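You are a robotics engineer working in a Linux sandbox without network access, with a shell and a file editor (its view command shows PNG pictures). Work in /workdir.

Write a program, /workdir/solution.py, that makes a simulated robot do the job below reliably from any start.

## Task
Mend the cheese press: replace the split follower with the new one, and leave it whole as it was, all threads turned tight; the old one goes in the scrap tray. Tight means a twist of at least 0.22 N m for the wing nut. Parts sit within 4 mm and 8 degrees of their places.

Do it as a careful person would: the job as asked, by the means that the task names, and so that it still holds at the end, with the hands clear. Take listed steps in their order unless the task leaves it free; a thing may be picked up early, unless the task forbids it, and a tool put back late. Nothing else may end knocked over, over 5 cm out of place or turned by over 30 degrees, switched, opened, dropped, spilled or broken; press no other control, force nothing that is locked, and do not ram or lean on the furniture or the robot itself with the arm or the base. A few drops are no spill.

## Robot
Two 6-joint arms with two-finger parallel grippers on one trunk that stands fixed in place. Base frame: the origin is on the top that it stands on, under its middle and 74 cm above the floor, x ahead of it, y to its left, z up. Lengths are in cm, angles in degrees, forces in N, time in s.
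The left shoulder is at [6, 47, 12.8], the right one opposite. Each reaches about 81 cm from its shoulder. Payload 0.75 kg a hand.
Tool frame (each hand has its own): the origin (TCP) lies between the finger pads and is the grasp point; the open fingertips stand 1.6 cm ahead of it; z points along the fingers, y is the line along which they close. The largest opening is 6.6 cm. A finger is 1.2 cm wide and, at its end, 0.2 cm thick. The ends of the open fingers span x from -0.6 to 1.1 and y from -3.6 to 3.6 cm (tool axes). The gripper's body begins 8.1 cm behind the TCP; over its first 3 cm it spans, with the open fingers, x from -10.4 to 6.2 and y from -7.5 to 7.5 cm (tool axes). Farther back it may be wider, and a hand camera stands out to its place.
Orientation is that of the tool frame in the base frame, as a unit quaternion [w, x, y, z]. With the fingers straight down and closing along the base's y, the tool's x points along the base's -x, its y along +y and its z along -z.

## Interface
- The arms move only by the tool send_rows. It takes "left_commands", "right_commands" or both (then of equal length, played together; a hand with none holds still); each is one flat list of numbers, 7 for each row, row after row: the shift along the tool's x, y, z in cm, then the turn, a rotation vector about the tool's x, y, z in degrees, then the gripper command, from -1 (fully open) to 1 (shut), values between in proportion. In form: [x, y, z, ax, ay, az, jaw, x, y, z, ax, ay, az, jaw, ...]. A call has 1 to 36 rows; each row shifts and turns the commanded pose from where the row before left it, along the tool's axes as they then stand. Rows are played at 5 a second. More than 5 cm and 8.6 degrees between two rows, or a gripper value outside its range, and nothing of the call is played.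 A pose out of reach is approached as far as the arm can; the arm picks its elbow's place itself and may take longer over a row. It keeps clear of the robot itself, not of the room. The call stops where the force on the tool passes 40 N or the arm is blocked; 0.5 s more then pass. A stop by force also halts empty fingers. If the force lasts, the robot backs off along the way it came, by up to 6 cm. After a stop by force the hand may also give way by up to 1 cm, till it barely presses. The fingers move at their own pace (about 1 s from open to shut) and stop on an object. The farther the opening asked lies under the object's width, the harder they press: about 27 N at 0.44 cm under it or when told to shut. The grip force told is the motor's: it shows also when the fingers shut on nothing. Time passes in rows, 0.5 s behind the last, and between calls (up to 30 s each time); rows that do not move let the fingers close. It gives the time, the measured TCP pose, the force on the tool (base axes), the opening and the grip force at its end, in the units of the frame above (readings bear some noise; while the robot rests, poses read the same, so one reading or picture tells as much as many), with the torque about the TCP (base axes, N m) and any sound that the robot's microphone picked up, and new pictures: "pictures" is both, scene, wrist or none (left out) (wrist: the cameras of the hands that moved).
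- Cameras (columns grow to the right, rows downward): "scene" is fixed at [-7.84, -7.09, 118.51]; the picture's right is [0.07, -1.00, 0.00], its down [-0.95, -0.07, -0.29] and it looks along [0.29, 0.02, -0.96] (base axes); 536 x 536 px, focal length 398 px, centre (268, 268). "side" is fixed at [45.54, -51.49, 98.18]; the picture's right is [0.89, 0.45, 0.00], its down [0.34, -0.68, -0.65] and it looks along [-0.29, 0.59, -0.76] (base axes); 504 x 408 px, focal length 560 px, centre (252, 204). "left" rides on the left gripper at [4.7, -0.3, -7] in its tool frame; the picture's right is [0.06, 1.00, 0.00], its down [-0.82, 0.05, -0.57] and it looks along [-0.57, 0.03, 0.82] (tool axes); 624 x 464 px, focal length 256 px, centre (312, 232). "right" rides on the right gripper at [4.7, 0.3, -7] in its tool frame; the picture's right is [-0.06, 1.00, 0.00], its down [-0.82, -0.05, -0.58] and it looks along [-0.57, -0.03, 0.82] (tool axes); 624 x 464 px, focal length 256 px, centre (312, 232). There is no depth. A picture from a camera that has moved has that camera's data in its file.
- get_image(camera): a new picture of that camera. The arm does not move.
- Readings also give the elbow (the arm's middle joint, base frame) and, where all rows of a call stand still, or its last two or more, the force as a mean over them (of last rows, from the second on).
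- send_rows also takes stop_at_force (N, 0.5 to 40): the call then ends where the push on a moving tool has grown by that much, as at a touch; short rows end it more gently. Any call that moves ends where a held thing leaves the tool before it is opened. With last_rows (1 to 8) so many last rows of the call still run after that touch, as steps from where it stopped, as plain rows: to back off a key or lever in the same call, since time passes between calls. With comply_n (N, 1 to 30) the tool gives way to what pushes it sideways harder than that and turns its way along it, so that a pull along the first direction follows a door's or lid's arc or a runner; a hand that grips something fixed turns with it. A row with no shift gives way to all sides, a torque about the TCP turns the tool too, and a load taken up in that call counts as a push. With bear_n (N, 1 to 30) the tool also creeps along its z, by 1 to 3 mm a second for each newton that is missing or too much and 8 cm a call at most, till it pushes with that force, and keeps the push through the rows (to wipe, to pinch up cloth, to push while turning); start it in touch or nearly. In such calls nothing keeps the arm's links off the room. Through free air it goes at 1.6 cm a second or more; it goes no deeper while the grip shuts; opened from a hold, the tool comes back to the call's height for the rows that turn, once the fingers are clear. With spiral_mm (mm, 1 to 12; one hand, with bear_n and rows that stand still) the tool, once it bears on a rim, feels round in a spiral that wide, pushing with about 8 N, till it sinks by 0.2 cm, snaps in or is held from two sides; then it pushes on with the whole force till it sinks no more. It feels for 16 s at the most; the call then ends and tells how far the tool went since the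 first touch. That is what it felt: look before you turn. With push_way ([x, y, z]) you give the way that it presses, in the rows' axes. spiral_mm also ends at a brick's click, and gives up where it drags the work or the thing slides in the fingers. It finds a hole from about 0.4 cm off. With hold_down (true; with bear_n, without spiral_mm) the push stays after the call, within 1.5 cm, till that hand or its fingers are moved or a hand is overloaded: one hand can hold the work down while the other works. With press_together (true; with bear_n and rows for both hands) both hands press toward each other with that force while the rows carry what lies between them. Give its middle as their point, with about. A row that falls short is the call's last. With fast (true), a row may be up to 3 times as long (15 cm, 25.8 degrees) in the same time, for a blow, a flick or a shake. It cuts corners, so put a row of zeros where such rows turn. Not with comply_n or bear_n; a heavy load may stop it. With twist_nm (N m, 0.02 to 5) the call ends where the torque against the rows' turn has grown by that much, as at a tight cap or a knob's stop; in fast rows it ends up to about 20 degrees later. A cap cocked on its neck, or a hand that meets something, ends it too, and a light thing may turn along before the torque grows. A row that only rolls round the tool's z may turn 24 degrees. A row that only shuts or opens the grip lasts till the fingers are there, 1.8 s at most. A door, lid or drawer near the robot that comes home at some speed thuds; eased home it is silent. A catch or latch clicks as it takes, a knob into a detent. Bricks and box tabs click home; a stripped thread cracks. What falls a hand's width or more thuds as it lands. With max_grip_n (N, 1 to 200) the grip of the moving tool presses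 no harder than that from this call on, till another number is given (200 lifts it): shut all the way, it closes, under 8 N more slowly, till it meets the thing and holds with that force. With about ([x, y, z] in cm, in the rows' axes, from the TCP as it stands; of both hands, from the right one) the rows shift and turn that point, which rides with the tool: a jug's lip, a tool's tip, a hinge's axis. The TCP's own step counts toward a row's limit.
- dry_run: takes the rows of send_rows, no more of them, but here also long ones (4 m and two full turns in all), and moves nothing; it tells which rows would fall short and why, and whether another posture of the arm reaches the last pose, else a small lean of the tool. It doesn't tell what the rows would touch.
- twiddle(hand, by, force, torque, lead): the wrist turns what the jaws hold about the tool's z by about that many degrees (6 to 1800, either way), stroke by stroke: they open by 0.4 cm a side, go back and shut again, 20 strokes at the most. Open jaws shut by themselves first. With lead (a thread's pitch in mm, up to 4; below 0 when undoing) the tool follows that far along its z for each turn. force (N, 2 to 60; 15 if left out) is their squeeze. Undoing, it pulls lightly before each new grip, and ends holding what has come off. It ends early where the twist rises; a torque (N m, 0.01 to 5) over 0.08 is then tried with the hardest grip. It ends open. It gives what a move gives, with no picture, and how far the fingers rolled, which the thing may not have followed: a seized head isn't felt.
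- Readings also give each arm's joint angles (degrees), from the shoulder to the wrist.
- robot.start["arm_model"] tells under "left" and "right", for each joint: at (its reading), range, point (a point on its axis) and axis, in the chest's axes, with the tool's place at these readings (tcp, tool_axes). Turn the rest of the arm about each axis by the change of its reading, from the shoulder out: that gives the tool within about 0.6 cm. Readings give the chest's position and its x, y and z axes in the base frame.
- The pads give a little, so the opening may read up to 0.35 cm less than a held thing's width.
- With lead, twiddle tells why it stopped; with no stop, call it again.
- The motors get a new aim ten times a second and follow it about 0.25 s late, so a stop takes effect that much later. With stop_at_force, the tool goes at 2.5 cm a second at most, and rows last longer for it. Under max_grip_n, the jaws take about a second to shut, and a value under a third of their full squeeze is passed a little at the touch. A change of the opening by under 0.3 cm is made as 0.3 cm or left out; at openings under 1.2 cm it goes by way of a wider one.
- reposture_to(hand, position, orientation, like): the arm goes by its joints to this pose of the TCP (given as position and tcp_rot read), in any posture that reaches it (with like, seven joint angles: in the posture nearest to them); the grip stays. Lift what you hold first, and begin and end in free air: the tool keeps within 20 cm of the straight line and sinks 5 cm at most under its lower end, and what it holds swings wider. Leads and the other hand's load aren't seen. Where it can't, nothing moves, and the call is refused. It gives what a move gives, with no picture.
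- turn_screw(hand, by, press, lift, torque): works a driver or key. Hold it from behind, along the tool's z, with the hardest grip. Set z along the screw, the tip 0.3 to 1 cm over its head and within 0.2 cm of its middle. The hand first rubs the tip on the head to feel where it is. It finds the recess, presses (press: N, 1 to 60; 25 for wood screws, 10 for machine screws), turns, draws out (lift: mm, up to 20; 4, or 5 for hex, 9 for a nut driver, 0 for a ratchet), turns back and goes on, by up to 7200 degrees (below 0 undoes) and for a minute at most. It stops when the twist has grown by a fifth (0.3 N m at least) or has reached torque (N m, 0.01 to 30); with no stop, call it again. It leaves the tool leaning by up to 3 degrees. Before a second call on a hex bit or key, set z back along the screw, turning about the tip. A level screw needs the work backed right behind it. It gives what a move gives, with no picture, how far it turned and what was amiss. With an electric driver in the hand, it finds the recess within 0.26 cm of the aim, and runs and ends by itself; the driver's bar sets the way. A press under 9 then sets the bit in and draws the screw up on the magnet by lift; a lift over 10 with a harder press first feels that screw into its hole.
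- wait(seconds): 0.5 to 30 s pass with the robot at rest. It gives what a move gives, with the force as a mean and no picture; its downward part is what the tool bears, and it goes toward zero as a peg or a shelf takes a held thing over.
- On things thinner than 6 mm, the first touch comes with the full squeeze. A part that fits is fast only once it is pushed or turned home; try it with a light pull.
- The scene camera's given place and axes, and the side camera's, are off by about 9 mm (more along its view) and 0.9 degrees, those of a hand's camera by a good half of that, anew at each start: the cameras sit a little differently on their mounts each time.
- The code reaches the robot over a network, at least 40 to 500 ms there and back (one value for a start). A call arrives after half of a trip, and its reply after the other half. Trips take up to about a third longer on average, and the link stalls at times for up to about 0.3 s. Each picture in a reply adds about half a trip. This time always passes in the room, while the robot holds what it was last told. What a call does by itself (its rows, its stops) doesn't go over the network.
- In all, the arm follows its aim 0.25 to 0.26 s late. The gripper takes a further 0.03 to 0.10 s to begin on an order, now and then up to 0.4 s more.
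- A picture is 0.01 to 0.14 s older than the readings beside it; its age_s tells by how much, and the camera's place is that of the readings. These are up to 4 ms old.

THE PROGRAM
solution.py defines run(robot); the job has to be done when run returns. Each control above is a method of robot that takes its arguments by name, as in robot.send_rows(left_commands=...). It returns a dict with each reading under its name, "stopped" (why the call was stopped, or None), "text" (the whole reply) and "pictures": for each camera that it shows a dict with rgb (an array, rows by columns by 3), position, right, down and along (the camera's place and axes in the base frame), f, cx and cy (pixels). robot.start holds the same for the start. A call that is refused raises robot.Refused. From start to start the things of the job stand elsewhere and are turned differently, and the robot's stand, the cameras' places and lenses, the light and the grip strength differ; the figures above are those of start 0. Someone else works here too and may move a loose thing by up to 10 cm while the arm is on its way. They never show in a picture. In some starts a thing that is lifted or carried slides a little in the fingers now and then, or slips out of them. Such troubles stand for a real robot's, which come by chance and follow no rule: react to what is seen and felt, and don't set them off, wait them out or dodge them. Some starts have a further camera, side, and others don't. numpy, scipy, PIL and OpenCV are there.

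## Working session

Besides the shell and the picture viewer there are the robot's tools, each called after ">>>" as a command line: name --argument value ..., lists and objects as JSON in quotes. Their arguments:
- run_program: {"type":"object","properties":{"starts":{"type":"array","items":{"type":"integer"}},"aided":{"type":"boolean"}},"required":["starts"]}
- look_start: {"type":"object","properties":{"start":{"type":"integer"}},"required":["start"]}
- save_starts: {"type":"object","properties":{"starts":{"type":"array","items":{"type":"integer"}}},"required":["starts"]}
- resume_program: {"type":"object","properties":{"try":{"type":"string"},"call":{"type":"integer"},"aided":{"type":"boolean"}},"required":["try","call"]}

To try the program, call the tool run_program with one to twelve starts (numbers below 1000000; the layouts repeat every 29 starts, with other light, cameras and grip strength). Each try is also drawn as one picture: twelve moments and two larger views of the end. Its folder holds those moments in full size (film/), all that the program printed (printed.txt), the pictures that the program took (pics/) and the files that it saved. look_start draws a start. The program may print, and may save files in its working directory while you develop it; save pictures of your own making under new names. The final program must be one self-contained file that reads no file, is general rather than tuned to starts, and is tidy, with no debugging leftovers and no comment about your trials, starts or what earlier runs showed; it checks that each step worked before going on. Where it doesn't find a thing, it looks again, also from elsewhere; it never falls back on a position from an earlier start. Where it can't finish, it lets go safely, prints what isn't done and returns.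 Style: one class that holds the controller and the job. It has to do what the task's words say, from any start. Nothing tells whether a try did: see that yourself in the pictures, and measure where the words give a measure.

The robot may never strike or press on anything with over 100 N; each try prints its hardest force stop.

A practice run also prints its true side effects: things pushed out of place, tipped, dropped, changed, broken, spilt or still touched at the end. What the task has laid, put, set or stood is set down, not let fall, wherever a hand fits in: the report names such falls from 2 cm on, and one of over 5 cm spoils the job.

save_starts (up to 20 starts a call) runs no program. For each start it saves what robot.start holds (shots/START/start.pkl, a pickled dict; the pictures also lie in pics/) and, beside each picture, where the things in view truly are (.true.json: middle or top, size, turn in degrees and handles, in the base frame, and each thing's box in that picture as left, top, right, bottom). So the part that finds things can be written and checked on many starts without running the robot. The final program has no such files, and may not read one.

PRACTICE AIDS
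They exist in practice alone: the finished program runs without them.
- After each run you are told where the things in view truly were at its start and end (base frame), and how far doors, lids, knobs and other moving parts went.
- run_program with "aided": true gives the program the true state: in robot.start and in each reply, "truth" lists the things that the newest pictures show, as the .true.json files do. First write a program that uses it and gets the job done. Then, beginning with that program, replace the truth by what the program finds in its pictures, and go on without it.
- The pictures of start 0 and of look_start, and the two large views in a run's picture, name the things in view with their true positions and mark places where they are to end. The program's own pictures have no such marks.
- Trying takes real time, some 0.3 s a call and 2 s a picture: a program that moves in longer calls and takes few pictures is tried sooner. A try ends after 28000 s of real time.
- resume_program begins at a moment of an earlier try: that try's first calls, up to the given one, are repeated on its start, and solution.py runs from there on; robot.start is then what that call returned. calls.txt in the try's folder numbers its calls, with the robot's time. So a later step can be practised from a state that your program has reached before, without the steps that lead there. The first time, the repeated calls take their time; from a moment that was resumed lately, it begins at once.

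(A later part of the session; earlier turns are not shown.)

View /workdir/runs/040_start2022/film.png

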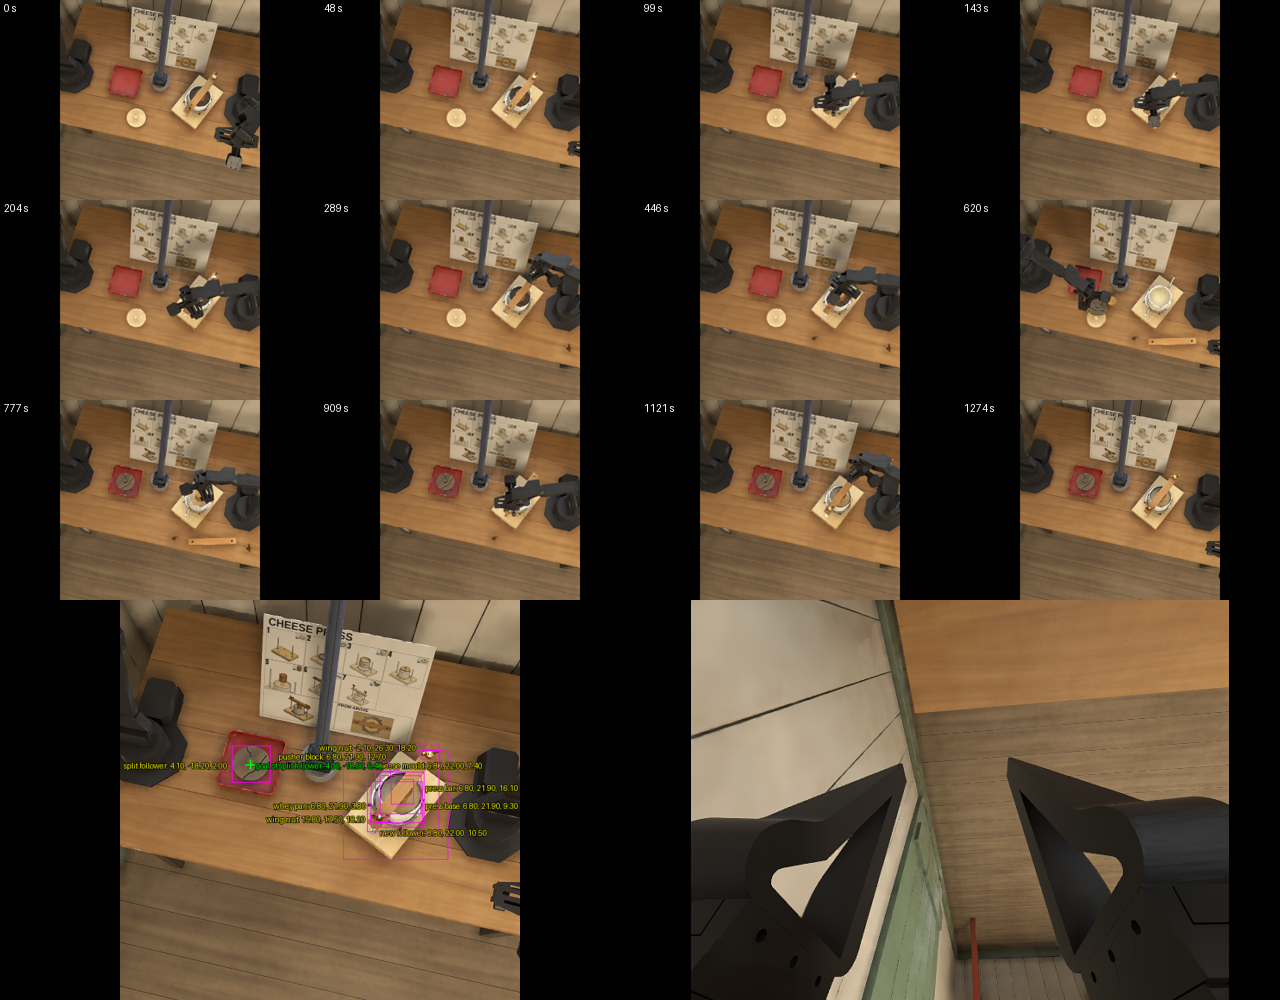

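```bash
cd /workdir/dev; cat ev.py | head -70; ls ../runs/039_start1084; sed -n 1,60p harness.py
```

```text
from rp import *
import re
for R in runs(sys.argv[1]):
    txt=open(R.dir+'/printed.txt').read();m=re.search(r'MENDED at call (\d+)',txt);n=int(m.group(1)) if m else len(R.calls)
    Ts=[c[2]['truth'] for c in R.calls[:n] if c[0]=='send_rows' and c[2].get('truth')];s=''
    if Ts:
        T=Ts[-1];B=[t for t in T if t['name']=='press base'][0];P=inv(upright((*B['centre'][:2],0),B['yaw']))
        for t in T:
            z={'whey pan':3.8,'cheese mould':7.4,'new follower':10.5,'pusher block':12.7,'press bar':16.1,'wing nut':18.2}.get(t['name'])
            if z:
                c=carry(P,t['centre'])
                if 'nut' in t['name']: c[0]=abs(c[0])-10
                s+=' %s %.2f%s'%(t['name'].split()[-1][:3],norm(c-(0,0,z)),'/t%d'%t['tilt'] if t['tilt'] else '')
    print(R.name,'OK ' if 'is mended' in txt else 'FAIL',n,s,'searches',txt.count('SEARCH')-3)
    for l in txt.split('\n'):
        if l.startswith(('!!!!','PROBE')): print('     ',l.replace('!!!! ','').replace(" where it should be","")[:230])
    for i,c in enumerate(R.calls[:n],1):
        for l in c[2]['text'].split('\n'):
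            if 'sound' in l or 'heard' in l: print('      SOUND',i,c[3],l[:100])
calls.txt
film
film.png
log.pkl
pics
printed.txt
solution.py


# ======================= dev harness
import pickle, time, traceback, inspect
np.set_printoptions(precision=2, suppress=True, linewidth=220)
class Rec:
    def __init__(s, robot):
        s.r = robot; s.start = robot.start; s.Refused = robot.Refused; s.calls = []; s.truth = robot.start.get('truth'); s.clock = 0; s.snaps = []; s.after = {}; s.J = None
    def __getattr__(s, name):
        def call(**kw):
            assert len(s.calls) < 1500, 'call limit'
            if s.calls and s.calls[-1][0] == 'get_image': s.after[len(s.calls)] = s.J.snapshot()
            o = getattr(s.r, name)(**kw)
            slim = {k: v for k, v in o.items() if k != 'pictures'}
            slim['pictures'] = {c: {k: v for k, v in p.items() if k != 'rgb'} for c, p in (o.get('pictures') or {}).items()}
            s.calls.append((name, kw, slim, where()))
            if o.get('truth'): s.truth = o['truth']
            s.clock = o.get('clock', s.clock)
            if name == 'send_rows':
                h = 'left' if 'left_commands' in kw else 'right'
                snd = [l for l in o['text'].split('\n') if 'sound' in l or 'heard' in l]
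                print(len(s.calls), 't%.0f' % s.clock, where(), h[0], len(kw[h + '_commands']) // 7, np.array(o[h + '_position']), 'F', np.array(o[h + '_wrist_force']), 'Tz', o[h + '_ft_torque'][2], 'w', o[h + '_gripper_width'], ('STOP ' + o['stopped'][:110]) if o['stopped'] else '', *snd)
            return o
        return call
def where():
    f = inspect.currentframe(); out = []
    while f:
        n = f.f_code.co_name
        if n == 'mend': break
        if n not in ('where', 'call', 'send', 'follow', 'wrapped', 'picture', '<genexpr>', '<lambda>', 'insist', 'sight', 'recognise', 'remove_nut', 'run_down', 'match'): out.append(n)
        f = f.f_back
    return '/'.join(out[::-1][-4:])
TRUE = {'base': ('press base', 9.25), 'new follower': ('new follower', 1.55), 'split follower': ('split follower', 1.55), 'block': ('pusher block', 2.5), 'bar': ('press bar', 0.9), 'first nut': ('wing nut', 1.22), 'second nut': ('wing nut', 1.22), 'mould': ('cheese mould', 4), 'tray': ('scrap', .4)}
def versus(J, truth, names):
    out = ''
    for n in names:
        if n in TRUE and truth:
            c = carry(J.pose(n), (0, 0, TRUE[n][1])); ts = [t for t in truth if t['name'] == TRUE[n][0]]
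            if ts:
                t = min(ts, key=lambda t: norm(t.get('centre', t.get('top')) - c))
                out += ' | %s %s' % (n, c - t.get('centre', t.get('top')))
                if n in ('base', 'bar') + NUTS: out += ' y%.1f' % wrap(yaw_of(J.pose(n)) - t['yaw'], 180)
                if t.get('tilt') or tilt_of(J.pose(n)) > 1: out += ' tilt %.1f/%s' % (tilt_of(J.pose(n)), t.get('tilt'))
    return out
PROBE = False
def probe(J, R):
    for nut, way in ((NUTS[1], -1), (NUTS[0], 1)):
        hand, end = J.straddle(nut, way); J.grip(hand, 0); out = []
        def yaw():
            T = R.truth; return min([t for t in T if t['name'] == 'wing nut'], key=lambda t: norm(t['centre'] - J.position(nut)))['yaw'] - [t for t in T if t['name'] == 'press base'][0]['yaw']
        y0 = yaw(); b0 = [t for t in R.truth if t['name'] == 'press base'][0]['yaw']
        for _ in range(22):
            J.roll(hand, way * 2.5); d = wrap(yaw() - y0); db = wrap([t for t in R.truth if t['name'] == 'press base'][0]['yaw'] - b0); out.append('%.2f/%.0f/%.0f' % (J.arms[hand].twist, d, db))
            if abs(d) > 6 or abs(J.arms[hand].twist) > 0.6 or abs(db) > 3: break
        print('PROBE', way, *out); J.grip(hand, FULL_OPENING); J.rise(hand, 4)
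def run(robot):
    R = Rec(robot); J = R.J = PressMender(R); t0 = time.time()
    pic, fit, settle = J.picture, J.fit, J.settle
    def picture(camera):
        v = pic(camera); R.snaps.append((len(R.calls), camera, where(), J.snapshot(), J.table, J.clutter, dict(J.spots))); return v
```

View /workdir/runs/040_start2023/film.png

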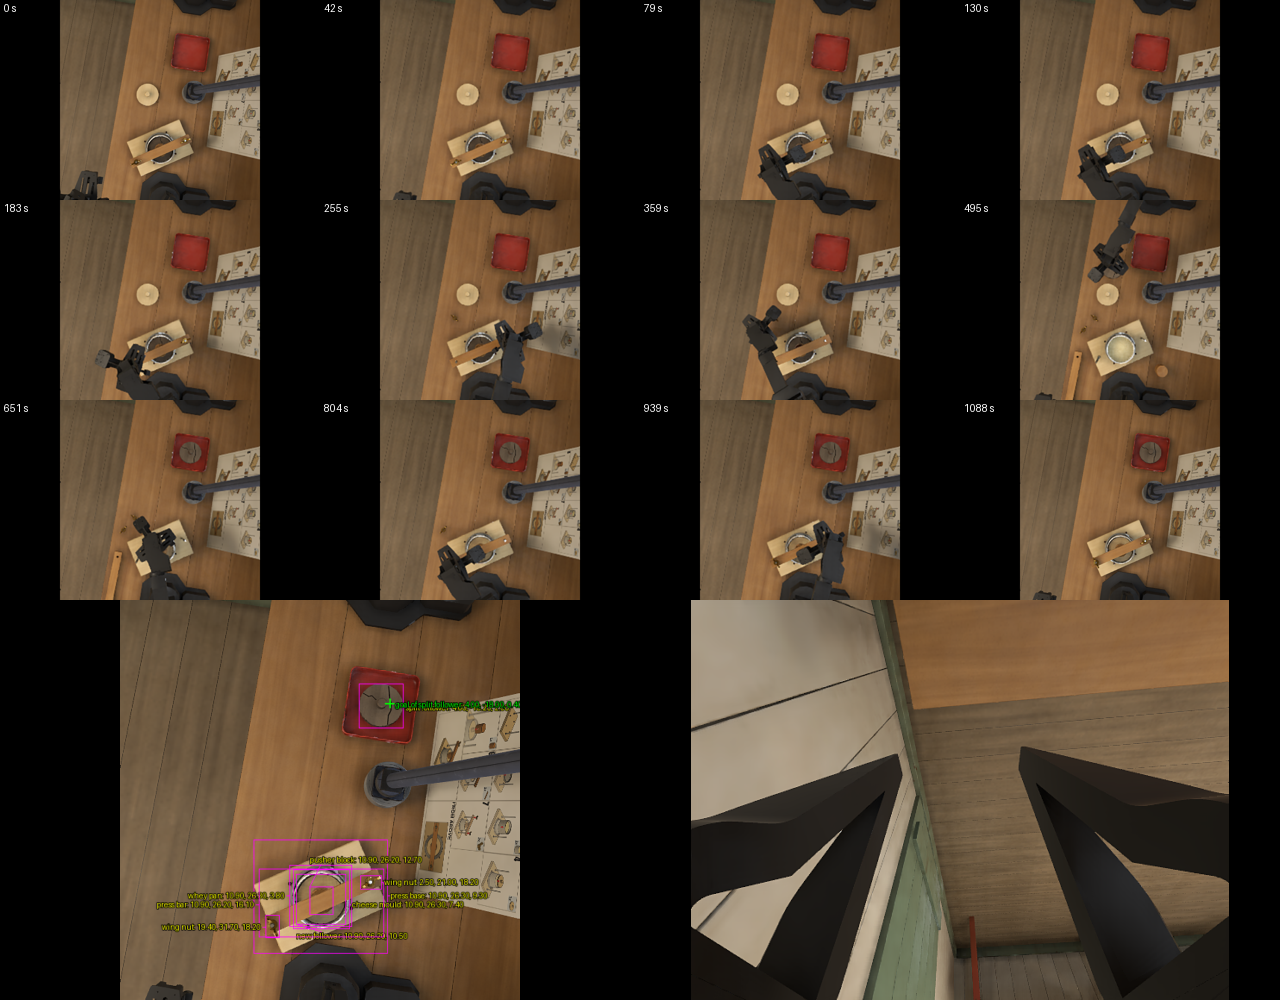

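```bash
cd /workdir; grep -h "^PROBE" runs/*/printed.txt | cut -c1-200 | tail -12; echo; for d in runs/039_*; do if grep -q "is mended" $d/printed.txt; then echo $d; grep "tighten\|turn_nut" $d/printed.txt | grep STOP | tail -6 | sed 's/.*Tz/Tz/' | cut -c1-130; fi; done | head -50
```

```text
PROBE -1 0.18/0/0 0.19/0/0 0.04/0/0 0.03/0/0 0.01/0/0 0.09/0/0 0.08/0/0 0.14/0/0 0.20/0/0 0.25/0/0 0.35/0/0 0.39/0/0 0.63/1/-1
PROBE 1 -0.17/0/0 -0.21/0/0 -0.11/0/0 -0.09/0/0 -0.03/0/0 -0.01/0/0 -0.02/0/0 0.01/0/0 -0.10/1/0 -0.22/1/0 -0.42/1/0 -0.48/1/0 -0.47/2/1 -0.44/4/1 -0.39/7/1
PROBE -1 0.28/0/0 0.17/0/0 0.21/0/0 0.15/0/0 0.14/0/0 0.03/0/0 0.05/0/0 0.14/0/0 0.19/0/0 0.23/0/0 0.32/0/0 0.35/0/0 0.51/0/0 0.58/0/0 0.71/-1/0
PROBE 1 -0.20/0/0 -0.18/0/0 -0.12/0/0 -0.04/0/0 -0.05/0/0 -0.03/0/0 -0.05/0/0 -0.14/0/0 -0.15/0/0 -0.19/0/0 -0.29/0/0 -0.34/0/0 -0.43/2/0 -0.45/4/0 -0.38/7/0
PROBE -1 0.13/0/0 0.18/0/0 0.11/0/0 0.07/0/0 0.05/0/0 -0.07/0/0 -0.03/0/0 0.05/0/0 0.12/0/0 0.17/0/0 0.28/0/0 0.36/0/0 0.34/0/0 0.54/0/0 0.64/-1/0
PROBE 1 -0.16/0/0 -0.13/0/0 -0.08/0/0 -0.06/0/0 -0.06/0/0 0.00/0/0 0.02/0/0 0.01/0/0 -0.13/0/0 -0.18/0/0 -0.33/0/0 -0.33/1/0 -0.36/1/0 -0.43/2/0 -0.42/5/0 -0.43/7/0
PROBE -1 0.15/0/0 0.13/0/0 0.09/0/0 0.06/0/0 0.03/0/0 -0.05/0/0 0.00/0/0 0.11/0/0 0.14/0/0 0.20/0/0 0.26/0/0 0.32/0/0 0.42/0/0 0.55/-1/0 0.70/-1/0
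PROBE 1 -0.14/0/0 0.02/0/0 0.00/0/0 0.03/0/0 -0.03/0/0 -0.01/0/0 -0.06/0/0 -0.12/0/0 -0.16/0/0 -0.20/0/0 -0.30/1/0 -0.42/1/0 -0.44/2/0 -0.47/5/0 -0.38/7/0
PROBE -1 0.17/0/0 0.10/0/0 0.11/0/0 0.04/0/0 0.03/0/0 0.01/0/0 -0.13/0/0 -0.02/0/0 0.12/0/0 0.20/0/0 0.31/0/0 0.37/0/0 0.34/0/0 0.52/-1/0 0.67/-1/0
PROBE 1 -0.16/0/0 -0.09/0/0 -0.07/0/0 -0.07/0/0 0.01/0/0 -0.02/0/0 -0.02/0/0 -0.08/0/0 -0.09/0/0 -0.16/0/0 -0.24/0/0 -0.33/0/0 -0.40/0/0 -0.38/3/0 -0.39/5/0 -0.39/8/0
PROBE -1 0.17/0/0 0.14/0/0 0.12/0/0 0.12/0/0 0.07/0/0 0.01/0/0 0.03/0/0 0.06/0/0 0.12/0/0 0.21/0/0 0.22/0/0 0.30/0/0 0.41/0/0 0.48/0/0 0.63/-1/0
PROBE 1 -0.18/0/0 -0.12/0/0 -0.10/0/0 -0.08/0/0 0.01/0/0 0.02/0/0 -0.03/0/0 -0.07/0/0 -0.13/0/0 -0.19/0/0 -0.20/0/0 -0.28/0/0 -0.41/0/0 -0.44/2/0 -0.46/4/0 -0.44/7/0

runs/039_start1074
Tz 0.03 w 1.6 STOP stopped in row 16 (left hand): the torque grew by the amount asked; the commanded pose is now the measured one
Tz 0.05 w 1.6 STOP stopped in row 3 (left hand): the torque grew by the amount asked; the commanded pose is now the measured one
Tz -0.03 w 1.57 STOP stopped in row 7 (left hand): the torque grew by the amount asked; the commanded pose is now the measured one
Tz -0.01 w 1.57 STOP stopped in row 4 (left hand): the torque grew by the amount asked; the commanded pose is now the measured one
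Tz 0.06 w 1.6 STOP stopped in row 6 (left hand): the torque grew by the amount asked; the commanded pose is now the measured one
Tz 0.1 w 1.62 STOP stopped in row 3 (left hand): the torque grew by the amount asked; the commanded pose is now the measured one
runs/039_start1077
Tz 0.01 w 1.59 STOP stopped in row 8 (right hand): the torque grew by the amount asked; the commanded pose is now the measured one
Tz 0.09 w 1.62 STOP stopped in row 4 (right hand): the torque grew by the amount asked; the commanded pose is now the measured one
Tz 0.06 w 1.62 STOP stopped in row 9 (left hand): the torque grew by the amount asked; the commanded pose is now the measured one
Tz 0.04 w 1.62 STOP stopped in row 4 (left hand): the torque grew by the amount asked; the commanded pose is now the measured one
Tz 0.02 w 1.59 STOP stopped in row 7 (right hand): the torque grew by the amount asked; the commanded pose is now the measured one
Tz 0.06 w 1.62 STOP stopped in row 4 (right hand): the torque grew by the amount asked; the commanded pose is now the measured one
runs/039_start1078
Tz 0.06 w 1.58 STOP stopped in row 5 (right hand): the torque grew by the amount asked; the commanded pose is now the measured one
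Tz 0.01 w 1.59 STOP stopped in row 4 (right hand): the torque grew by the amount asked; the commanded pose is now the measured one
Tz 0.02 w 1.59 STOP stopped in row 8 (right hand): the torque grew by the amount asked; the commanded pose is now the measured one
Tz 0.09 w 1.59 STOP stopped in row 3 (right hand): the torque grew by the amount asked; the commanded pose is now the measured one
Tz 0.04 w 1.59 STOP stopped in row 5 (right hand): the torque grew by the amount asked; the commanded pose is now the measured one
Tz 0.1 w 1.6 STOP stopped in row 3 (right hand): the torque grew by the amount asked; the commanded pose is now the measured one
runs/039_start1079
Tz 0.02 w 1.59 STOP stopped in row 22 (left hand): the torque grew by the amount asked; the commanded pose is now the measured one
Tz 0.02 w 1.6 STOP stopped in row 4 (left hand): the torque grew by the amount asked; the commanded pose is now the measured one
Tz 0.05 w 1.59 STOP stopped in row 7 (left hand): the torque grew by the amount asked; the commanded pose is now the measured one
Tz 0.05 w 1.6 STOP stopped in row 4 (left hand): the torque grew by the amount asked; the commanded pose is now the measured one
Tz 0.08 w 1.61 STOP stopped in row 6 (left hand): the torque grew by the amount asked; the commanded pose is now the measured one
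Tz 0.08 w 1.61 STOP stopped in row 3 (left hand): the torque grew by the amount asked; the commanded pose is now the measured one
runs/039_start1083
Tz 0.05 w 1.6 STOP stopped in row 7 (right hand): the torque grew by the amount asked; the commanded pose is now the measured one
Tz 0.1 w 1.6 STOP stopped in row 3 (right hand): the torque grew by the amount asked; the commanded pose is now the measured one
Tz -0.13 w 1.57 STOP stopped in row 9 (right hand): the torque grew by the amount asked; the commanded pose is now the measured on
Tz -0.04 w 1.58 STOP stopped in row 4 (right hand): the torque grew by the amount asked; the commanded pose is now the measured on
Tz 0.06 w 1.6 STOP stopped in row 6 (right hand): the torque grew by the amount asked; the commanded pose is now the measured one
Tz 0.12 w 1.61 STOP stopped in row 3 (right hand): the torque grew by the amount asked; the commanded pose is now the measured one
runs/039_start1086
Tz -0.06 w 1.67 STOP stopped in row 24 (left hand): the torque grew by the amount asked; the commanded pose is now the measured on
Tz -0.03 w 1.67 STOP stopped in row 4 (left hand): the torque grew by the amount asked; the commanded pose is now the measured one
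Tz 0.02 w 1.6 STOP stopped in row 7 (left hand): the torque grew by the amount asked; the commanded pose is now the measured one
Tz 0.01 w 1.6 STOP stopped in row 3 (left hand): the torque grew by the amount asked; the commanded pose is now the measured one
Tz 0.1 w 1.6 STOP stopped in row 6 (left hand): the torque grew by the amount asked; the commanded pose is now the measured one
Tz 0.12 w 1.6 STOP stopped in row 3 (left hand): the torque grew by the amount asked; the commanded pose is now the measured one
```

>>> run_program --starts '[2025,2026,2027,2028,2029,2030,2031,2032,2033,2034,2035,2036]' --aided false

```text
start 2025: the program ran to its end; ended at 1095 s after 637 calls; force stops 0; side effects: none; picture: runs/041_start2025/film.png
truly, at the start (base frame, cm): press base middle [14.8, 24.0, 9.3], turned 92.0 degrees; whey pan middle [14.8, 24.0, 3.8], turned 92.0 degrees; cheese mould middle [14.8, 24.0, 7.4], turned 92.0 degrees; new follower middle [24.7, -6.5, 1.6], turned -131.0 degrees; pusher block middle [14.8, 24.0, 12.7], turned 92.0 degrees; press bar middle [14.8, 24.0, 16.1], turned 92.0 degrees; wing nut middle [15.1, 14.0, 18.2], turned 92.0 degrees; wing nut middle [14.4, 34.0, 18.2], turned 92.0 degrees; split follower middle [14.8, 24.0, 10.5], turned 92.0 degrees; scrap top [4.0, -18.0, 0.4], turned 90.0 degrees
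truly, at the end (base frame, cm): press base middle [14.8, 24.1, 9.3], turned 92.0 degrees; whey pan middle [14.8, 24.1, 3.8], turned 92.0 degrees; cheese mould middle [14.7, 24.1, 7.4], turned 92.0 degrees; new follower middle [14.6, 24.0, 10.5], turned -122.0 degrees; pusher block middle [14.7, 24.1, 12.7], turned 107.0 degrees; press bar middle [14.7, 24.0, 16.1], turned 92.0 degrees; wing nut middle [15.1, 14.1, 18.2], turned -67.0 degrees; wing nut middle [14.4, 34.1, 18.2], turned -92.0 degrees; split follower middle [4.2, -18.0, 2.0], turned 157.0 degrees; scrap top [4.0, -18.0, 0.4], turned 90.0 degrees
Setback: the split follower slipped out of the fingers.
Setback: the new follower slipped out of the fingers.
The press is mended.

start 2026: the program ran to its end; ended at 1061 s after 589 calls; force stops 0; side effects: none; picture: runs/041_start2026/film.png
truly, at the start (base frame, cm): press base middle [20.3, 16.2, 9.3], turned 84.0 degrees; whey pan middle [20.3, 16.2, 3.8], turned 84.0 degrees; cheese mould middle [20.3, 16.2, 7.4], turned 84.0 degrees; new follower middle [21.9, -18.3, 1.6], turned -98.0 degrees; pusher block middle [20.3, 16.2, 12.7], turned 84.0 degrees; press bar middle [20.3, 16.2, 16.1], turned 84.0 degrees; wing nut middle [19.2, 6.2, 18.2], turned 84.0 degrees; wing nut middle [21.4, 26.1, 18.2], turned 84.0 degrees; split follower middle [20.3, 16.2, 10.5], turned 84.0 degrees; scrap top [4.0, -18.0, 0.4], turned 90.0 degrees
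truly, at the end (base frame, cm): press base middle [20.2, 16.3, 9.3], turned 84.0 degrees; whey pan middle [20.2, 16.2, 3.8], turned 84.0 degrees; cheese mould middle [20.2, 16.2, 7.4], turned 84.0 degrees; new follower middle [20.3, 16.2, 10.5], turned -69.0 degrees; pusher block middle [20.3, 16.2, 12.7], turned 44.0 degrees; press bar middle [20.3, 16.3, 16.1], turned 84.0 degrees; wing nut middle [19.1, 6.3, 18.2], turned -106.0 degrees; wing nut middle [21.3, 26.2, 18.2], turned 123.0 degrees; split follower middle [4.0, -18.0, 2.0], turned 15.0 degrees; scrap top [4.0, -18.0, 0.4], turned 90.0 degrees
The press is mended.

start 2027: the program ran to its end; ended at 1218 s after 622 calls; force stops 0; side effects: none; picture: runs/041_start2027/film.png
truly, at the start (base frame, cm): press base middle [19.3, -5.4, 9.3], turned -111.0 degrees; whey pan middle [19.3, -5.4, 3.8], turned -111.0 degrees; cheese mould middle [19.3, -5.4, 7.4], turned -111.0 degrees; new follower middle [2.4, 19.4, 1.6], turned 58.0 degrees; pusher block middle [19.3, -5.4, 12.7], turned -111.0 degrees; press bar middle [19.3, -5.4, 16.1], turned -111.0 degrees; wing nut middle [22.8, 4.0, 18.2], turned -111.0 degrees; wing nut middle [15.7, -14.7, 18.2], turned -111.0 degrees; split follower middle [19.3, -5.4, 10.5], turned -111.0 degrees; scrap top [21.0, 23.0, 0.4], turned -90.0 degrees; leaflet middle [49.0, 10.1, 13.3], turned -85.0 degrees; scrap tray middle [21.0, 23.0, 1.3], turned -90.0 degrees
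truly, at the end (base frame, cm): press base middle [19.2, -5.4, 9.3], turned -110.0 degrees; whey pan middle [19.2, -5.4, 3.8], turned -110.0 degrees; cheese mould middle [19.2, -5.4, 7.4], turned -110.0 degrees; new follower middle [19.2, -5.3, 10.5], turned 104.0 degrees; pusher block middle [19.2, -5.3, 12.7], turned -124.0 degrees; press bar middle [19.2, -5.5, 16.1], turned -110.0 degrees; wing nut middle [22.7, 4.0, 18.2], turned 144.0 degrees; wing nut middle [15.8, -14.8, 18.2], turned 15.0 degrees; split follower middle [22.1, 23.6, 2.0], turned -93.0 degrees; scrap top [21.0, 23.0, 0.4], turned -90.0 degrees; scrap tray middle [21.0, 23.0, 1.3], turned -90.0 degrees
The press is mended.

start 2028: the program ran to its end; ended at 1113 s after 593 calls; force stops 0; side effects: none; picture: runs/041_start2028/film.png
truly, at the start (base frame, cm): press base middle [16.5, 8.0, 9.3], turned 87.0 degrees; whey pan middle [16.5, 8.0, 3.8], turned 87.0 degrees; cheese mould middle [16.5, 8.0, 7.4], turned 87.0 degrees; new follower middle [24.8, -16.7, 1.6], turned -14.0 degrees; pusher block middle [16.5, 8.0, 12.7], turned 87.0 degrees; press bar middle [16.5, 8.0, 16.1], turned 87.0 degrees; wing nut middle [15.9, -2.0, 18.2], turned 87.0 degrees; wing nut middle [17.1, 18.0, 18.2], turned 87.0 degrees; split follower middle [16.5, 8.0, 10.5], turned 87.0 degrees; scrap top [4.0, -18.0, 0.4], turned 90.0 degrees; scrap tray middle [4.0, -18.0, 1.3], turned 90.0 degrees
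truly, at the end (base frame, cm): press base middle [16.5, 8.0, 9.3], turned 87.0 degrees; whey pan middle [16.5, 8.0, 3.8], turned 87.0 degrees; cheese mould middle [16.5, 8.0, 7.4], turned 87.0 degrees; new follower middle [16.4, 8.0, 10.5], turned -14.0 degrees; pusher block middle [16.5, 8.1, 12.7], turned 151.0 degrees; press bar middle [16.4, 8.1, 16.1], turned 86.0 degrees; wing nut middle [15.9, -2.0, 18.2], turned -180.0 degrees; wing nut middle [17.0, 18.0, 18.2], turned -70.0 degrees; split follower middle [3.9, -18.4, 2.0], turned 136.0 degrees; scrap top [4.0, -18.0, 0.4], turned 90.0 degrees
The press is mended.

start 2029: the program ran to its end; ended at 1147 s after 653 calls; force stops 0; side effects: none; picture: runs/041_start2029/film.png
truly, at the start (base frame, cm): press base middle [18.1, 16.3, 9.3], turned 75.0 degrees; whey pan middle [18.1, 16.3, 3.8], turned 75.0 degrees; cheese mould middle [18.1, 16.3, 7.4], turned 75.0 degrees; new follower middle [29.9, -14.4, 1.6], turned 17.0 degrees; pusher block middle [18.1, 16.3, 12.7], turned 75.0 degrees; press bar middle [18.1, 16.3, 16.1], turned 75.0 degrees; wing nut middle [15.6, 6.6, 18.2], turned 75.0 degrees; wing nut middle [20.7, 25.9, 18.2], turned 75.0 degrees; split follower middle [18.1, 16.3, 10.5], turned 75.0 degrees; scrap top [9.0, -23.0, 0.4], turned 90.0 degrees
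truly, at the end (base frame, cm): press base middle [18.0, 16.3, 9.3], turned 75.0 degrees; whey pan middle [18.0, 16.3, 3.8], turned 75.0 degrees; cheese mould middle [18.0, 16.3, 7.4], turned 75.0 degrees; new follower middle [18.0, 16.5, 10.5], turned 45.0 degrees; pusher block middle [18.0, 16.4, 12.7], turned 105.0 degrees; press bar middle [18.0, 16.2, 16.1], turned 75.0 degrees; wing nut middle [15.4, 6.7, 18.2], turned -125.0 degrees; wing nut middle [20.6, 26.0, 18.2], turned 127.0 degrees; split follower middle [9.0, -22.8, 2.0], turned 149.0 degrees; scrap top [9.0, -23.0, 0.4], turned 90.0 degrees; scrap tray middle [9.0, -23.0, 1.3], turned 90.0 degrees
Setback: the bar slipped out of the fingers.
The press is mended.

start 2030: the program ran to its end; ended at 1144 s after 603 calls; force stops 0; side effects: none; picture: runs/041_start2030/film.png
truly, at the start (base frame, cm): press base middle [10.6, 21.1, 9.3], turned 28.0 degrees; whey pan middle [10.6, 21.1, 3.8], turned 28.0 degrees; cheese mould middle [10.6, 21.1, 7.4], turned 28.0 degrees; new follower middle [25.0, -5.3, 1.6], turned -116.0 degrees; pusher block middle [10.6, 21.1, 12.7], turned 28.0 degrees; press bar middle [10.6, 21.1, 16.1], turned 28.0 degrees; wing nut middle [1.8, 16.3, 18.2], turned 28.0 degrees; wing nut middle [19.4, 25.8, 18.2], turned 28.0 degrees; split follower middle [10.6, 21.1, 10.5], turned 28.0 degrees; scrap top [4.0, -18.0, 0.4], turned 90.0 degrees
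truly, at the end (base frame, cm): press base middle [10.5, 21.3, 9.3], turned 28.0 degrees; whey pan middle [10.5, 21.3, 3.8], turned 28.0 degrees; cheese mould middle [10.5, 21.3, 7.4], turned 28.0 degrees; new follower middle [10.5, 21.3, 10.5], turned 155.0 degrees; pusher block middle [10.4, 21.3, 12.7], turned 29.0 degrees; press bar middle [10.5, 21.4, 16.1], turned 28.0 degrees; wing nut middle [1.6, 16.6, 18.2], turned 40.0 degrees; wing nut middle [19.3, 26.0, 18.2], turned 129.0 degrees; split follower middle [3.9, -18.1, 2.0], turned 165.0 degrees; scrap top [4.0, -18.0, 0.4], turned 90.0 degrees
Setback: the new follower isn't seen where it should be.
The press is mended.

start 2031: the program ran to its end; ended at 1208 s after 663 calls; force stops 0; side effects: none; picture: runs/041_start2031/film.png
truly, at the start (base frame, cm): press base middle [19.6, 11.7, 9.3], turned 93.0 degrees; whey pan middle [19.6, 11.7, 3.8], turned 93.0 degrees; cheese mould middle [19.6, 11.7, 7.4], turned 93.0 degrees; new follower middle [21.8, -20.4, 1.6], turned 35.0 degrees; pusher block middle [19.6, 11.7, 12.7], turned 93.0 degrees; press bar middle [19.6, 11.7, 16.1], turned 93.0 degrees; wing nut middle [20.2, 1.7, 18.2], turned 93.0 degrees; wing nut middle [19.1, 21.6, 18.2], turned 93.0 degrees; split follower middle [19.6, 11.7, 10.5], turned 93.0 degrees; scrap top [4.0, -23.0, 0.4], turned 90.0 degrees
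truly, at the end (base frame, cm): press base middle [19.6, 11.8, 9.3], turned 94.0 degrees; whey pan middle [19.6, 11.8, 3.8], turned 94.0 degrees; cheese mould middle [19.5, 11.9, 7.4], turned 94.0 degrees; new follower middle [19.6, 11.8, 10.5], turned -102.0 degrees; pusher block middle [19.6, 11.9, 12.7], turned 148.0 degrees; press bar middle [19.5, 11.9, 16.1], turned 94.0 degrees; wing nut middle [20.2, 1.8, 18.2], turned -122.0 degrees; wing nut middle [18.9, 21.8, 18.2], turned -65.0 degrees; split follower middle [4.0, -23.1, 2.0], turned 15.0 degrees; scrap top [4.0, -23.0, 0.4], turned 90.0 degrees
Setback: the left hand met something.
The press is mended.

start 2032: the program ran to its end; ended at 1070 s after 612 calls; force stops 0; side effects: none; picture: runs/041_start2032/film.png
truly, at the start (base frame, cm): press base middle [19.0, 5.5, 9.3], turned 103.0 degrees; whey pan middle [19.0, 5.5, 3.8], turned 103.0 degrees; cheese mould middle [19.0, 5.5, 7.4], turned 103.0 degrees; new follower middle [31.2, -20.5, 1.6], turned 18.0 degrees; pusher block middle [19.0, 5.5, 12.7], turned 103.0 degrees; press bar middle [19.0, 5.5, 16.1], turned 103.0 degrees; wing nut middle [21.2, -4.2, 18.2], turned 103.0 degrees; wing nut middle [16.7, 15.2, 18.2], turned 103.0 degrees; split follower middle [19.0, 5.5, 10.5], turned 103.0 degrees; scrap top [9.0, -23.0, 0.4], turned 90.0 degrees; scrap tray middle [9.0, -23.0, 1.3], turned 90.0 degrees
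truly, at the end (base frame, cm): press base middle [19.0, 5.6, 9.3], turned 103.0 degrees; whey pan middle [19.0, 5.6, 3.8], turned 103.0 degrees; cheese mould middle [19.0, 5.5, 7.4], turned 103.0 degrees; new follower middle [19.0, 5.5, 10.5], turned 48.0 degrees; pusher block middle [18.9, 5.6, 12.7], turned -43.0 degrees; press bar middle [19.0, 5.5, 16.1], turned 103.0 degrees; wing nut middle [21.3, -4.2, 18.2], turned -161.0 degrees; wing nut middle [16.7, 15.3, 18.2], turned -111.0 degrees; split follower middle [9.0, -23.0, 2.0], turned 120.0 degrees; scrap top [9.0, -23.0, 0.4], turned 90.0 degrees; scrap tray middle [9.0, -23.0, 1.3], turned 90.0 degrees
Setback: the block isn't seen where it should be.
The press is mended.

start 2033: the program ran to its end; ended at 999 s after 579 calls; force stops 0; side effects: none; picture: runs/041_start2033/film.png
truly, at the start (base frame, cm): press base middle [10.9, 21.6, 9.3], turned 127.0 degrees; whey pan middle [10.9, 21.6, 3.8], turned 127.0 degrees; cheese mould middle [10.9, 21.6, 7.4], turned 127.0 degrees; new follower middle [22.8, -19.0, 1.6], turned 49.0 degrees; pusher block middle [10.9, 21.6, 12.7], turned 127.0 degrees; press bar middle [10.9, 21.6, 16.1], turned 127.0 degrees; wing nut middle [16.9, 13.6, 18.2], turned 127.0 degrees; wing nut middle [4.9, 29.6, 18.2], turned 127.0 degrees; split follower middle [10.9, 21.6, 10.5], turned 127.0 degrees; scrap top [4.0, -18.0, 0.4], turned 90.0 degrees
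truly, at the end (base frame, cm): press base middle [10.9, 21.7, 9.3], turned 127.0 degrees; whey pan middle [10.9, 21.7, 3.8], turned 127.0 degrees; cheese mould middle [10.9, 21.6, 7.4], turned 127.0 degrees; new follower middle [10.8, 21.7, 10.5], turned 19.0 degrees; pusher block middle [10.9, 21.6, 12.7], turned 149.0 degrees; press bar middle [10.9, 21.7, 16.1], turned 127.0 degrees; wing nut middle [16.9, 13.7, 18.2], turned -67.0 degrees; wing nut middle [4.9, 29.7, 18.2], turned -140.0 degrees; split follower middle [3.9, -18.0, 2.0], turned -165.0 degrees; scrap top [4.0, -18.0, 0.4], turned 90.0 degrees
The press is mended.

start 2034: the program ran to its end; ended at 1065 s after 589 calls; force stops 0; side effects: none; picture: runs/041_start2034/film.png
truly, at the start (base frame, cm): press base middle [17.8, -5.9, 9.3], turned -88.0 degrees; whey pan middle [17.8, -5.9, 3.8], turned -88.0 degrees; cheese mould middle [17.8, -5.9, 7.4], turned -88.0 degrees; new follower middle [4.4, 28.4, 1.6], turned 64.0 degrees; pusher block middle [17.8, -5.9, 12.7], turned -88.0 degrees; press bar middle [17.8, -5.9, 16.1], turned -88.0 degrees; wing nut middle [17.5, 4.1, 18.2], turned -88.0 degrees; wing nut middle [18.1, -15.9, 18.2], turned -88.0 degrees; split follower middle [17.8, -5.9, 10.5], turned -88.0 degrees; scrap top [21.0, 23.0, 0.4], turned -90.0 degrees; leaflet middle [45.7, 3.3, 13.3], turned -94.0 degrees; scrap tray middle [21.0, 23.0, 1.3], turned -90.0 degrees
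truly, at the end (base frame, cm): press base middle [17.8, -5.9, 9.3], turned -88.0 degrees; whey pan middle [17.8, -5.9, 3.8], turned -88.0 degrees; cheese mould middle [17.8, -5.9, 7.4], turned -88.0 degrees; new follower middle [17.8, -5.8, 10.5], turned 124.0 degrees; pusher block middle [17.9, -5.9, 12.7], turned -91.0 degrees; press bar middle [17.9, -5.8, 16.1], turned -88.0 degrees; wing nut middle [17.5, 4.1, 18.2], turned 129.0 degrees; wing nut middle [18.2, -15.9, 18.2], turned -6.0 degrees; split follower middle [21.0, 23.1, 2.0], turned -91.0 degrees; scrap top [21.0, 23.0, 0.4], turned -90.0 degrees; scrap tray middle [21.0, 23.0, 1.3], turned -90.0 degrees
The press is mended.

start 2035: the program ran to its end; ended at 516 s after 267 calls; force stops 0; side effects: none; picture: runs/041_start2035/film.png
truly, at the start (base frame, cm): press base middle [18.2, -12.9, 9.3], turned -108.0 degrees; whey pan middle [18.2, -12.9, 3.8], turned -108.0 degrees; cheese mould middle [18.2, -12.9, 7.4], turned -108.0 degrees; new follower middle [2.8, 29.4, 1.6], turned 27.0 degrees; pusher block middle [18.2, -12.9, 12.7], turned -108.0 degrees; press bar middle [18.2, -12.9, 16.1], turned -108.0 degrees; wing nut middle [21.4, -3.4, 18.2], turned -108.0 degrees; wing nut middle [15.1, -22.4, 18.2], turned -108.0 degrees; split follower middle [18.2, -12.9, 10.5], turned -108.0 degrees; scrap top [21.0, 23.0, 0.4], turned -90.0 degrees; scrap tray middle [21.0, 23.0, 1.3], turned -90.0 degrees; leaflet middle [48.9, 12.5, 13.3], turned -82.0 degrees
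truly, at the end (base frame, cm): press base middle [18.2, -12.9, 9.3], turned -108.0 degrees; whey pan middle [18.2, -12.9, 3.8], turned -108.0 degrees; cheese mould middle [18.3, -12.8, 7.4], turned -108.0 degrees; new follower middle [2.8, 29.4, 1.6], turned 27.0 degrees; pusher block middle [18.3, -12.7, 12.7], turned -109.0 degrees; press bar middle [6.2, -11.7, 0.9], turned -97.0 degrees; wing nut middle [37.0, -33.1, 1.2], turned 31.0 degrees; wing nut middle [27.9, -40.1, 1.2], turned 16.0 degrees; split follower middle [18.3, -12.8, 10.5], turned -108.0 degrees; scrap top [21.0, 23.0, 0.4], turned -90.0 degrees; scrap tray middle [21.0, 23.0, 1.3], turned -90.0 degrees
Setback: the bar isn't seen where it should be.
Setback: the bar isn't seen where it should be.
Setback: the bar isn't seen where it should be.
Setback: the bar isn't seen where it should be.
Setback: the bar isn't seen where it should be.
Setback: the base isn't seen where it should be.
Setback: the bar isn't seen where it should be.
Setback: the base isn't seen where it should be.
Setback: the base isn't seen where it should be.
Stopped, as the base isn't seen where it should be. Not done: take off the bar; take off the block; put the split follower in the scrap tray; fit the new follower; fit the block; fit the bar; fit the first nut; run the first nut down; fit the second nut; tighten the second nut; tighten the first nut; make sure that the second nut is still tight; look the press over.

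start 2036: the program ran to its end; ended at 1195 s after 643 calls; force stops 0; side effects: none; picture: runs/041_start2036/film.png
truly, at the start (base frame, cm): press base middle [17.7, 16.9, 9.3], turned 68.0 degrees; whey pan middle [17.7, 16.9, 3.8], turned 68.0 degrees; cheese mould middle [17.7, 16.9, 7.4], turned 68.0 degrees; new follower middle [29.3, -27.5, 1.6], turned 134.0 degrees; pusher block middle [17.7, 16.9, 12.7], turned 68.0 degrees; press bar middle [17.7, 16.9, 16.1], turned 68.0 degrees; wing nut middle [13.9, 7.6, 18.2], turned 68.0 degrees; wing nut middle [21.5, 26.2, 18.2], turned 68.0 degrees; split follower middle [17.7, 16.9, 10.5], turned 68.0 degrees; scrap top [9.0, -23.0, 0.4], turned 90.0 degrees
truly, at the end (base frame, cm): press base middle [17.3, 17.1, 9.3], turned 68.0 degrees; whey pan middle [17.3, 17.1, 3.8], turned 68.0 degrees; cheese mould middle [17.3, 17.1, 7.4], turned 68.0 degrees; new follower middle [17.3, 17.1, 10.5], turned 74.0 degrees; pusher block middle [17.2, 17.1, 12.7], turned 20.0 degrees; press bar middle [17.3, 17.0, 16.1], turned 67.0 degrees; wing nut middle [13.5, 7.8, 18.2], turned -166.0 degrees; wing nut middle [21.1, 26.3, 18.2], turned 126.0 degrees; split follower middle [9.0, -23.1, 2.0], turned 147.0 degrees; scrap top [9.0, -23.0, 0.4], turned 90.0 degrees; scrap tray middle [9.0, -23.0, 1.3], turned 90.0 degrees
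Setback: the block slipped out of the fingers.
The press is mended.
```

View /workdir/runs/041_start2035/film.png

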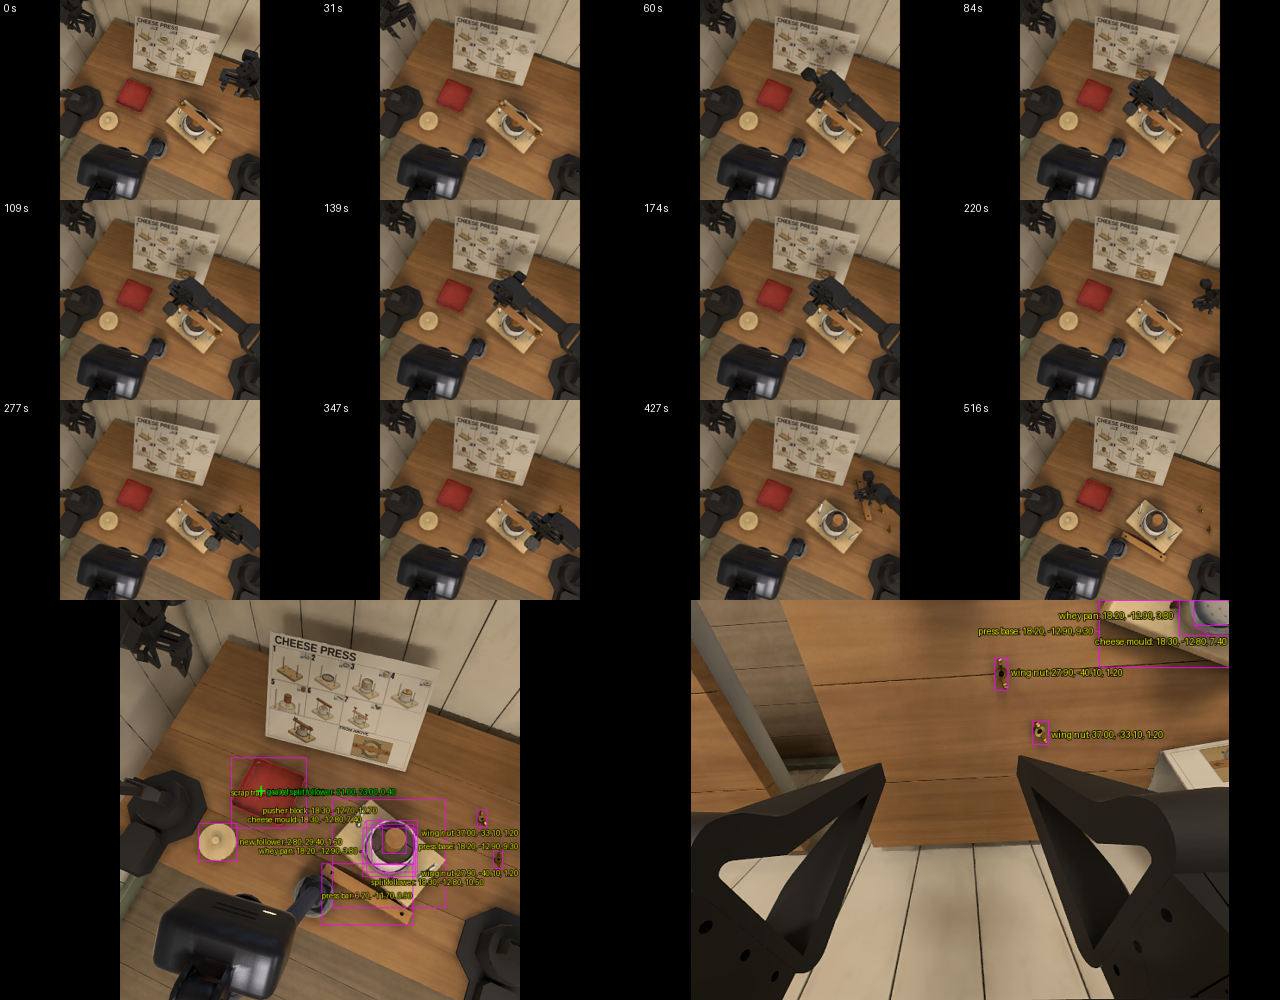

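```bash
cd /workdir; cat dev/lq.py; ls runs/041_start2035/pics | grep png | tr '\n' ' '; echo; tail -90 runs/041_start2035/calls.txt | awk '{printf "%s %s %s; ", $1,$2,substr($4,1,3)}'; cat dev/rp.py
```

```text
"""lq.py cols run:call,call -> grid of the program's pictures by call number"""
import sys,glob,cv2,numpy as np
ims=[]
for a in sys.argv[2:]:
    r,ks=a.split(':')
    for k in ks.split(','):
        f=glob.glob('/workdir/runs/%s/pics/%03d_*.png'%(r,int(k)))[0]
        im=cv2.resize(cv2.imread(f),(468,348));cv2.putText(im,f.split('/')[-1],(5,18),0,.55,(0,255,255),1);ims.append(im)
c=int(sys.argv[1]);ims+=[ims[0]*0]*(-len(ims)%c)
cv2.imwrite('/tmp/a.png',np.vstack([np.hstack(ims[i:i+c]) for i in range(0,len(ims),c)]))
000_left.png 000_right.png 000_scene.png 000_side.png 002_left.png 004_left.png 008_right.png 009_scene.png 012_right.png 014_right.png 019_left.png 021_left.png 024_scene.png 025_left.png 026_right.png 029_right.png 031_right.png 036_right.png 117_right.png 121_right.png 123_right.png 127_right.png 130_right.png 132_right.png 138_right.png 141_right.png 145_right.png 147_right.png 149_right.png 218_right.png 221_right.png 224_right.png 227_right.png 229_right.png 231_right.png 237_right.png 240_right.png 243_right.png 245_right.png 249_right.png 251_right.png 253_right.png 258_right.png 261_right.png 263_right.png 266_right.png 269_right.png 272_right.png 279_right.png 282_right.png 285_right.png 288_right.png 292_right.png 295_right.png 298_right.png 
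178 348.6 sen; 179 351.0 sen; 180 352.7 sen; 181 354.2 sen; 182 355.9 sen; 183 357.4 sen; 184 357.6 get; 185 362.4 sen; 186 365.1 sen; 187 365.3 get; 188 367.2 sen; 189 367.4 get; 190 369.4 sen; 191 370.9 sen; 192 371.1 get; 193 373.6 sen; 194 373.8 get; 195 379.4 sen; 196 379.6 get; 197 381.5 sen; 198 383.2 sen; 199 385.0 sen; 200 386.7 sen; 201 386.9 get; 202 389.4 sen; 203 391.2 sen; 204 391.4 get; 205 396.3 sen; 206 401.4 sen; 207 401.6 get; 208 403.4 sen; 209 403.6 get; 210 405.4 sen; 211 406.9 sen; 212 407.1 get; 213 410.6 sen; 214 410.8 get; 215 417.0 sen; 216 417.2 get; 217 419.2 sen; 218 420.9 sen; 219 422.8 sen; 220 424.5 sen; 221 424.7 get; 222 427.3 sen; 223 427.5 get; 224 430.1 sen; 225 430.3 get; 226 433.5 sen; 227 435.4 sen; 228 435.6 get; 229 438.7 sen; 230 443.8 sen; 231 444.0 get; 232 447.3 sen; 233 448.6 sen; 234 448.8 get; 235 451.8 sen; 236 453.1 sen; 237 454.4 sen; 238 455.7 sen; 239 457.4 sen; 240 457.6 get; 241 461.2 sen; 242 463.4 sen; 243 463.6 get; 244 467.1 sen; 245 469.3 sen; 246 469.6 get; 247 473.2 sen; 248 475.5 sen; 249 475.7 get; 250 479.2 sen; 251 481.4 sen; 252 481.6 get; 253 485.1 sen; 254 487.3 sen; 255 487.5 get; 256 491.0 sen; 257 493.2 sen; 258 493.4 get; 259 496.4 sen; 260 498.2 sen; 261 500.0 sen; 262 501.9 sen; 263 503.6 sen; 264 505.6 sen; 265 507.1 sen; 266 509.2 sen; 267 515.7 sen; """Offline access to logged runs."""
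import glob,pickle,sys,time,json
from lv import grid,zoom
exec(''.join(open(f).read() for f in sorted(glob.glob('/workdir/src/[a-z]_*.py'))))
exec(open('/workdir/dev/harness.py').read())
class Run:
    def __init__(s,name):
        s.dir=sorted(glob.glob('/workdir/runs/'+name))[0];s.name=s.dir.split('/')[-1]
        s.start,s.calls,s.snaps,s.after=(*pickle.load(open(s.dir+'/log.pkl','rb')),{})[:4]
    def rgb(s,n,c):
        fs=sorted(glob.glob(f'{s.dir}/pics/*_{c}.png'),key=lambda f:int(f.split('/')[-1].split('_')[0]))
        return cv2.imread(fs[sum(c in x[2]['pictures'] for x in s.calls[:n])])[...,::-1].copy()
    def view(s,n):
        (c,p),=s.calls[n-1][2]['pictures'].items();return make_view(c,dict(p,rgb=s.rgb(n,c)))
    def truth(s,n): return s.calls[n-1][2].get('truth')
    def at(s,n=None):
        sn=s.snaps[-1] if n is None else [x for x in s.snaps if x[0]==n][0]
        J=PressMender(SimpleNamespace(start=s.start));J.restore(sn[3]);J.table,J.clutter,J.spots=sn[4:7];J.spots=dict(J.spots)
        pad=(MAP_SHAPE[1]-J.table.shape[1])//2;J.table,J.clutter=(np.pad(m,((0,0),(pad,pad))) for m in (J.table,J.clutter))
        if J.clutter.dtype==bool: J.clutter=J.clutter*27.
        if sn[1] in HANDS: J.hand=sn[1]
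        for k in SOLIDS:
            if J.nodes[k].solids: J.nodes[k].solids=SOLIDS[k]
        return J,(s.view(sn[0]) if sn[1] else None)
def runs(pat): return (Run(d.split('/')[-1]) for d in sorted(glob.glob('/workdir/runs/'+pat),key=lambda d:(d.split('/')[-1][:3],int(d.split('start')[-1]))) if glob.glob(d+'/log.pkl'))
def draw(J,v,sc=1,crop=None,txt=None,names=None):
    im=zoom((v.image-15).clip(0,255).astype(np.uint8),sc,crop,txt);o=np.array(crop[:2]) if crop else 0
    for p in (J.edges(v,names or list(J.nodes)).pixel-o+.5)*sc-.5: cv2.circle(im,tuple((p*16).round().astype(int)),12,(0,255,255),-1,cv2.LINE_AA,4)
    return im
def rechart(R):
    n=[s[0] for s in R.snaps if s[1]=='scene'][1];J,v=R.at(n);S={s[0]:s[3] for s in R.snaps}
    J.chart([(R.view(k),S[k]) for k in (n,n+1,n+2)]+[(R.view(s[0]),R.after[s[0]]) for s in R.snaps if 'calibrate_arm' in s[2] and s[0] in R.after]);return J
def layouts():
    L={}
    for d in sorted(glob.glob('/workdir/runs/0[1-9]*')):
        if glob.glob(d+'/log.pkl') and d.split('/')[-1]>'012': L[int(d.split('start')[-1])%29]=d.split('/')[-1]
    return L
```

```bash
cd /workdir/dev; python3 lq.py 4 041_start2035:240,243,245,249,251,253,258,261,263,266,269,272,279,282,285,298; cat ../runs/041_start2035/pics/263_right.json | head -40; ls ../runs/041_start2035/pics | grep -v png | head; ls ../runs/041_start2035/film
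```

```text
{"position": [32.96, -25.16, 6.43], "right": [-0.3936, 0.9188, 0.0305], "down": [0.5087, 0.1901, 0.8398], "along": [0.7657, 0.346, -0.5422], "f": 255.8, "cx": 312.0, "cy": 232.0, "age_s": 0.037}000_left.json
000_right.json
000_scene.json
000_side.json
002_left.json
004_left.json
008_right.json
009_scene.json
012_right.json
014_right.json
00_0s.png
01_31s.png
02_60s.png
03_84s.png
04_109s.png
05_139s.png
06_174s.png
07_220s.png
08_277s.png
09_347s.png
10_427s.png
11_516s.png
```

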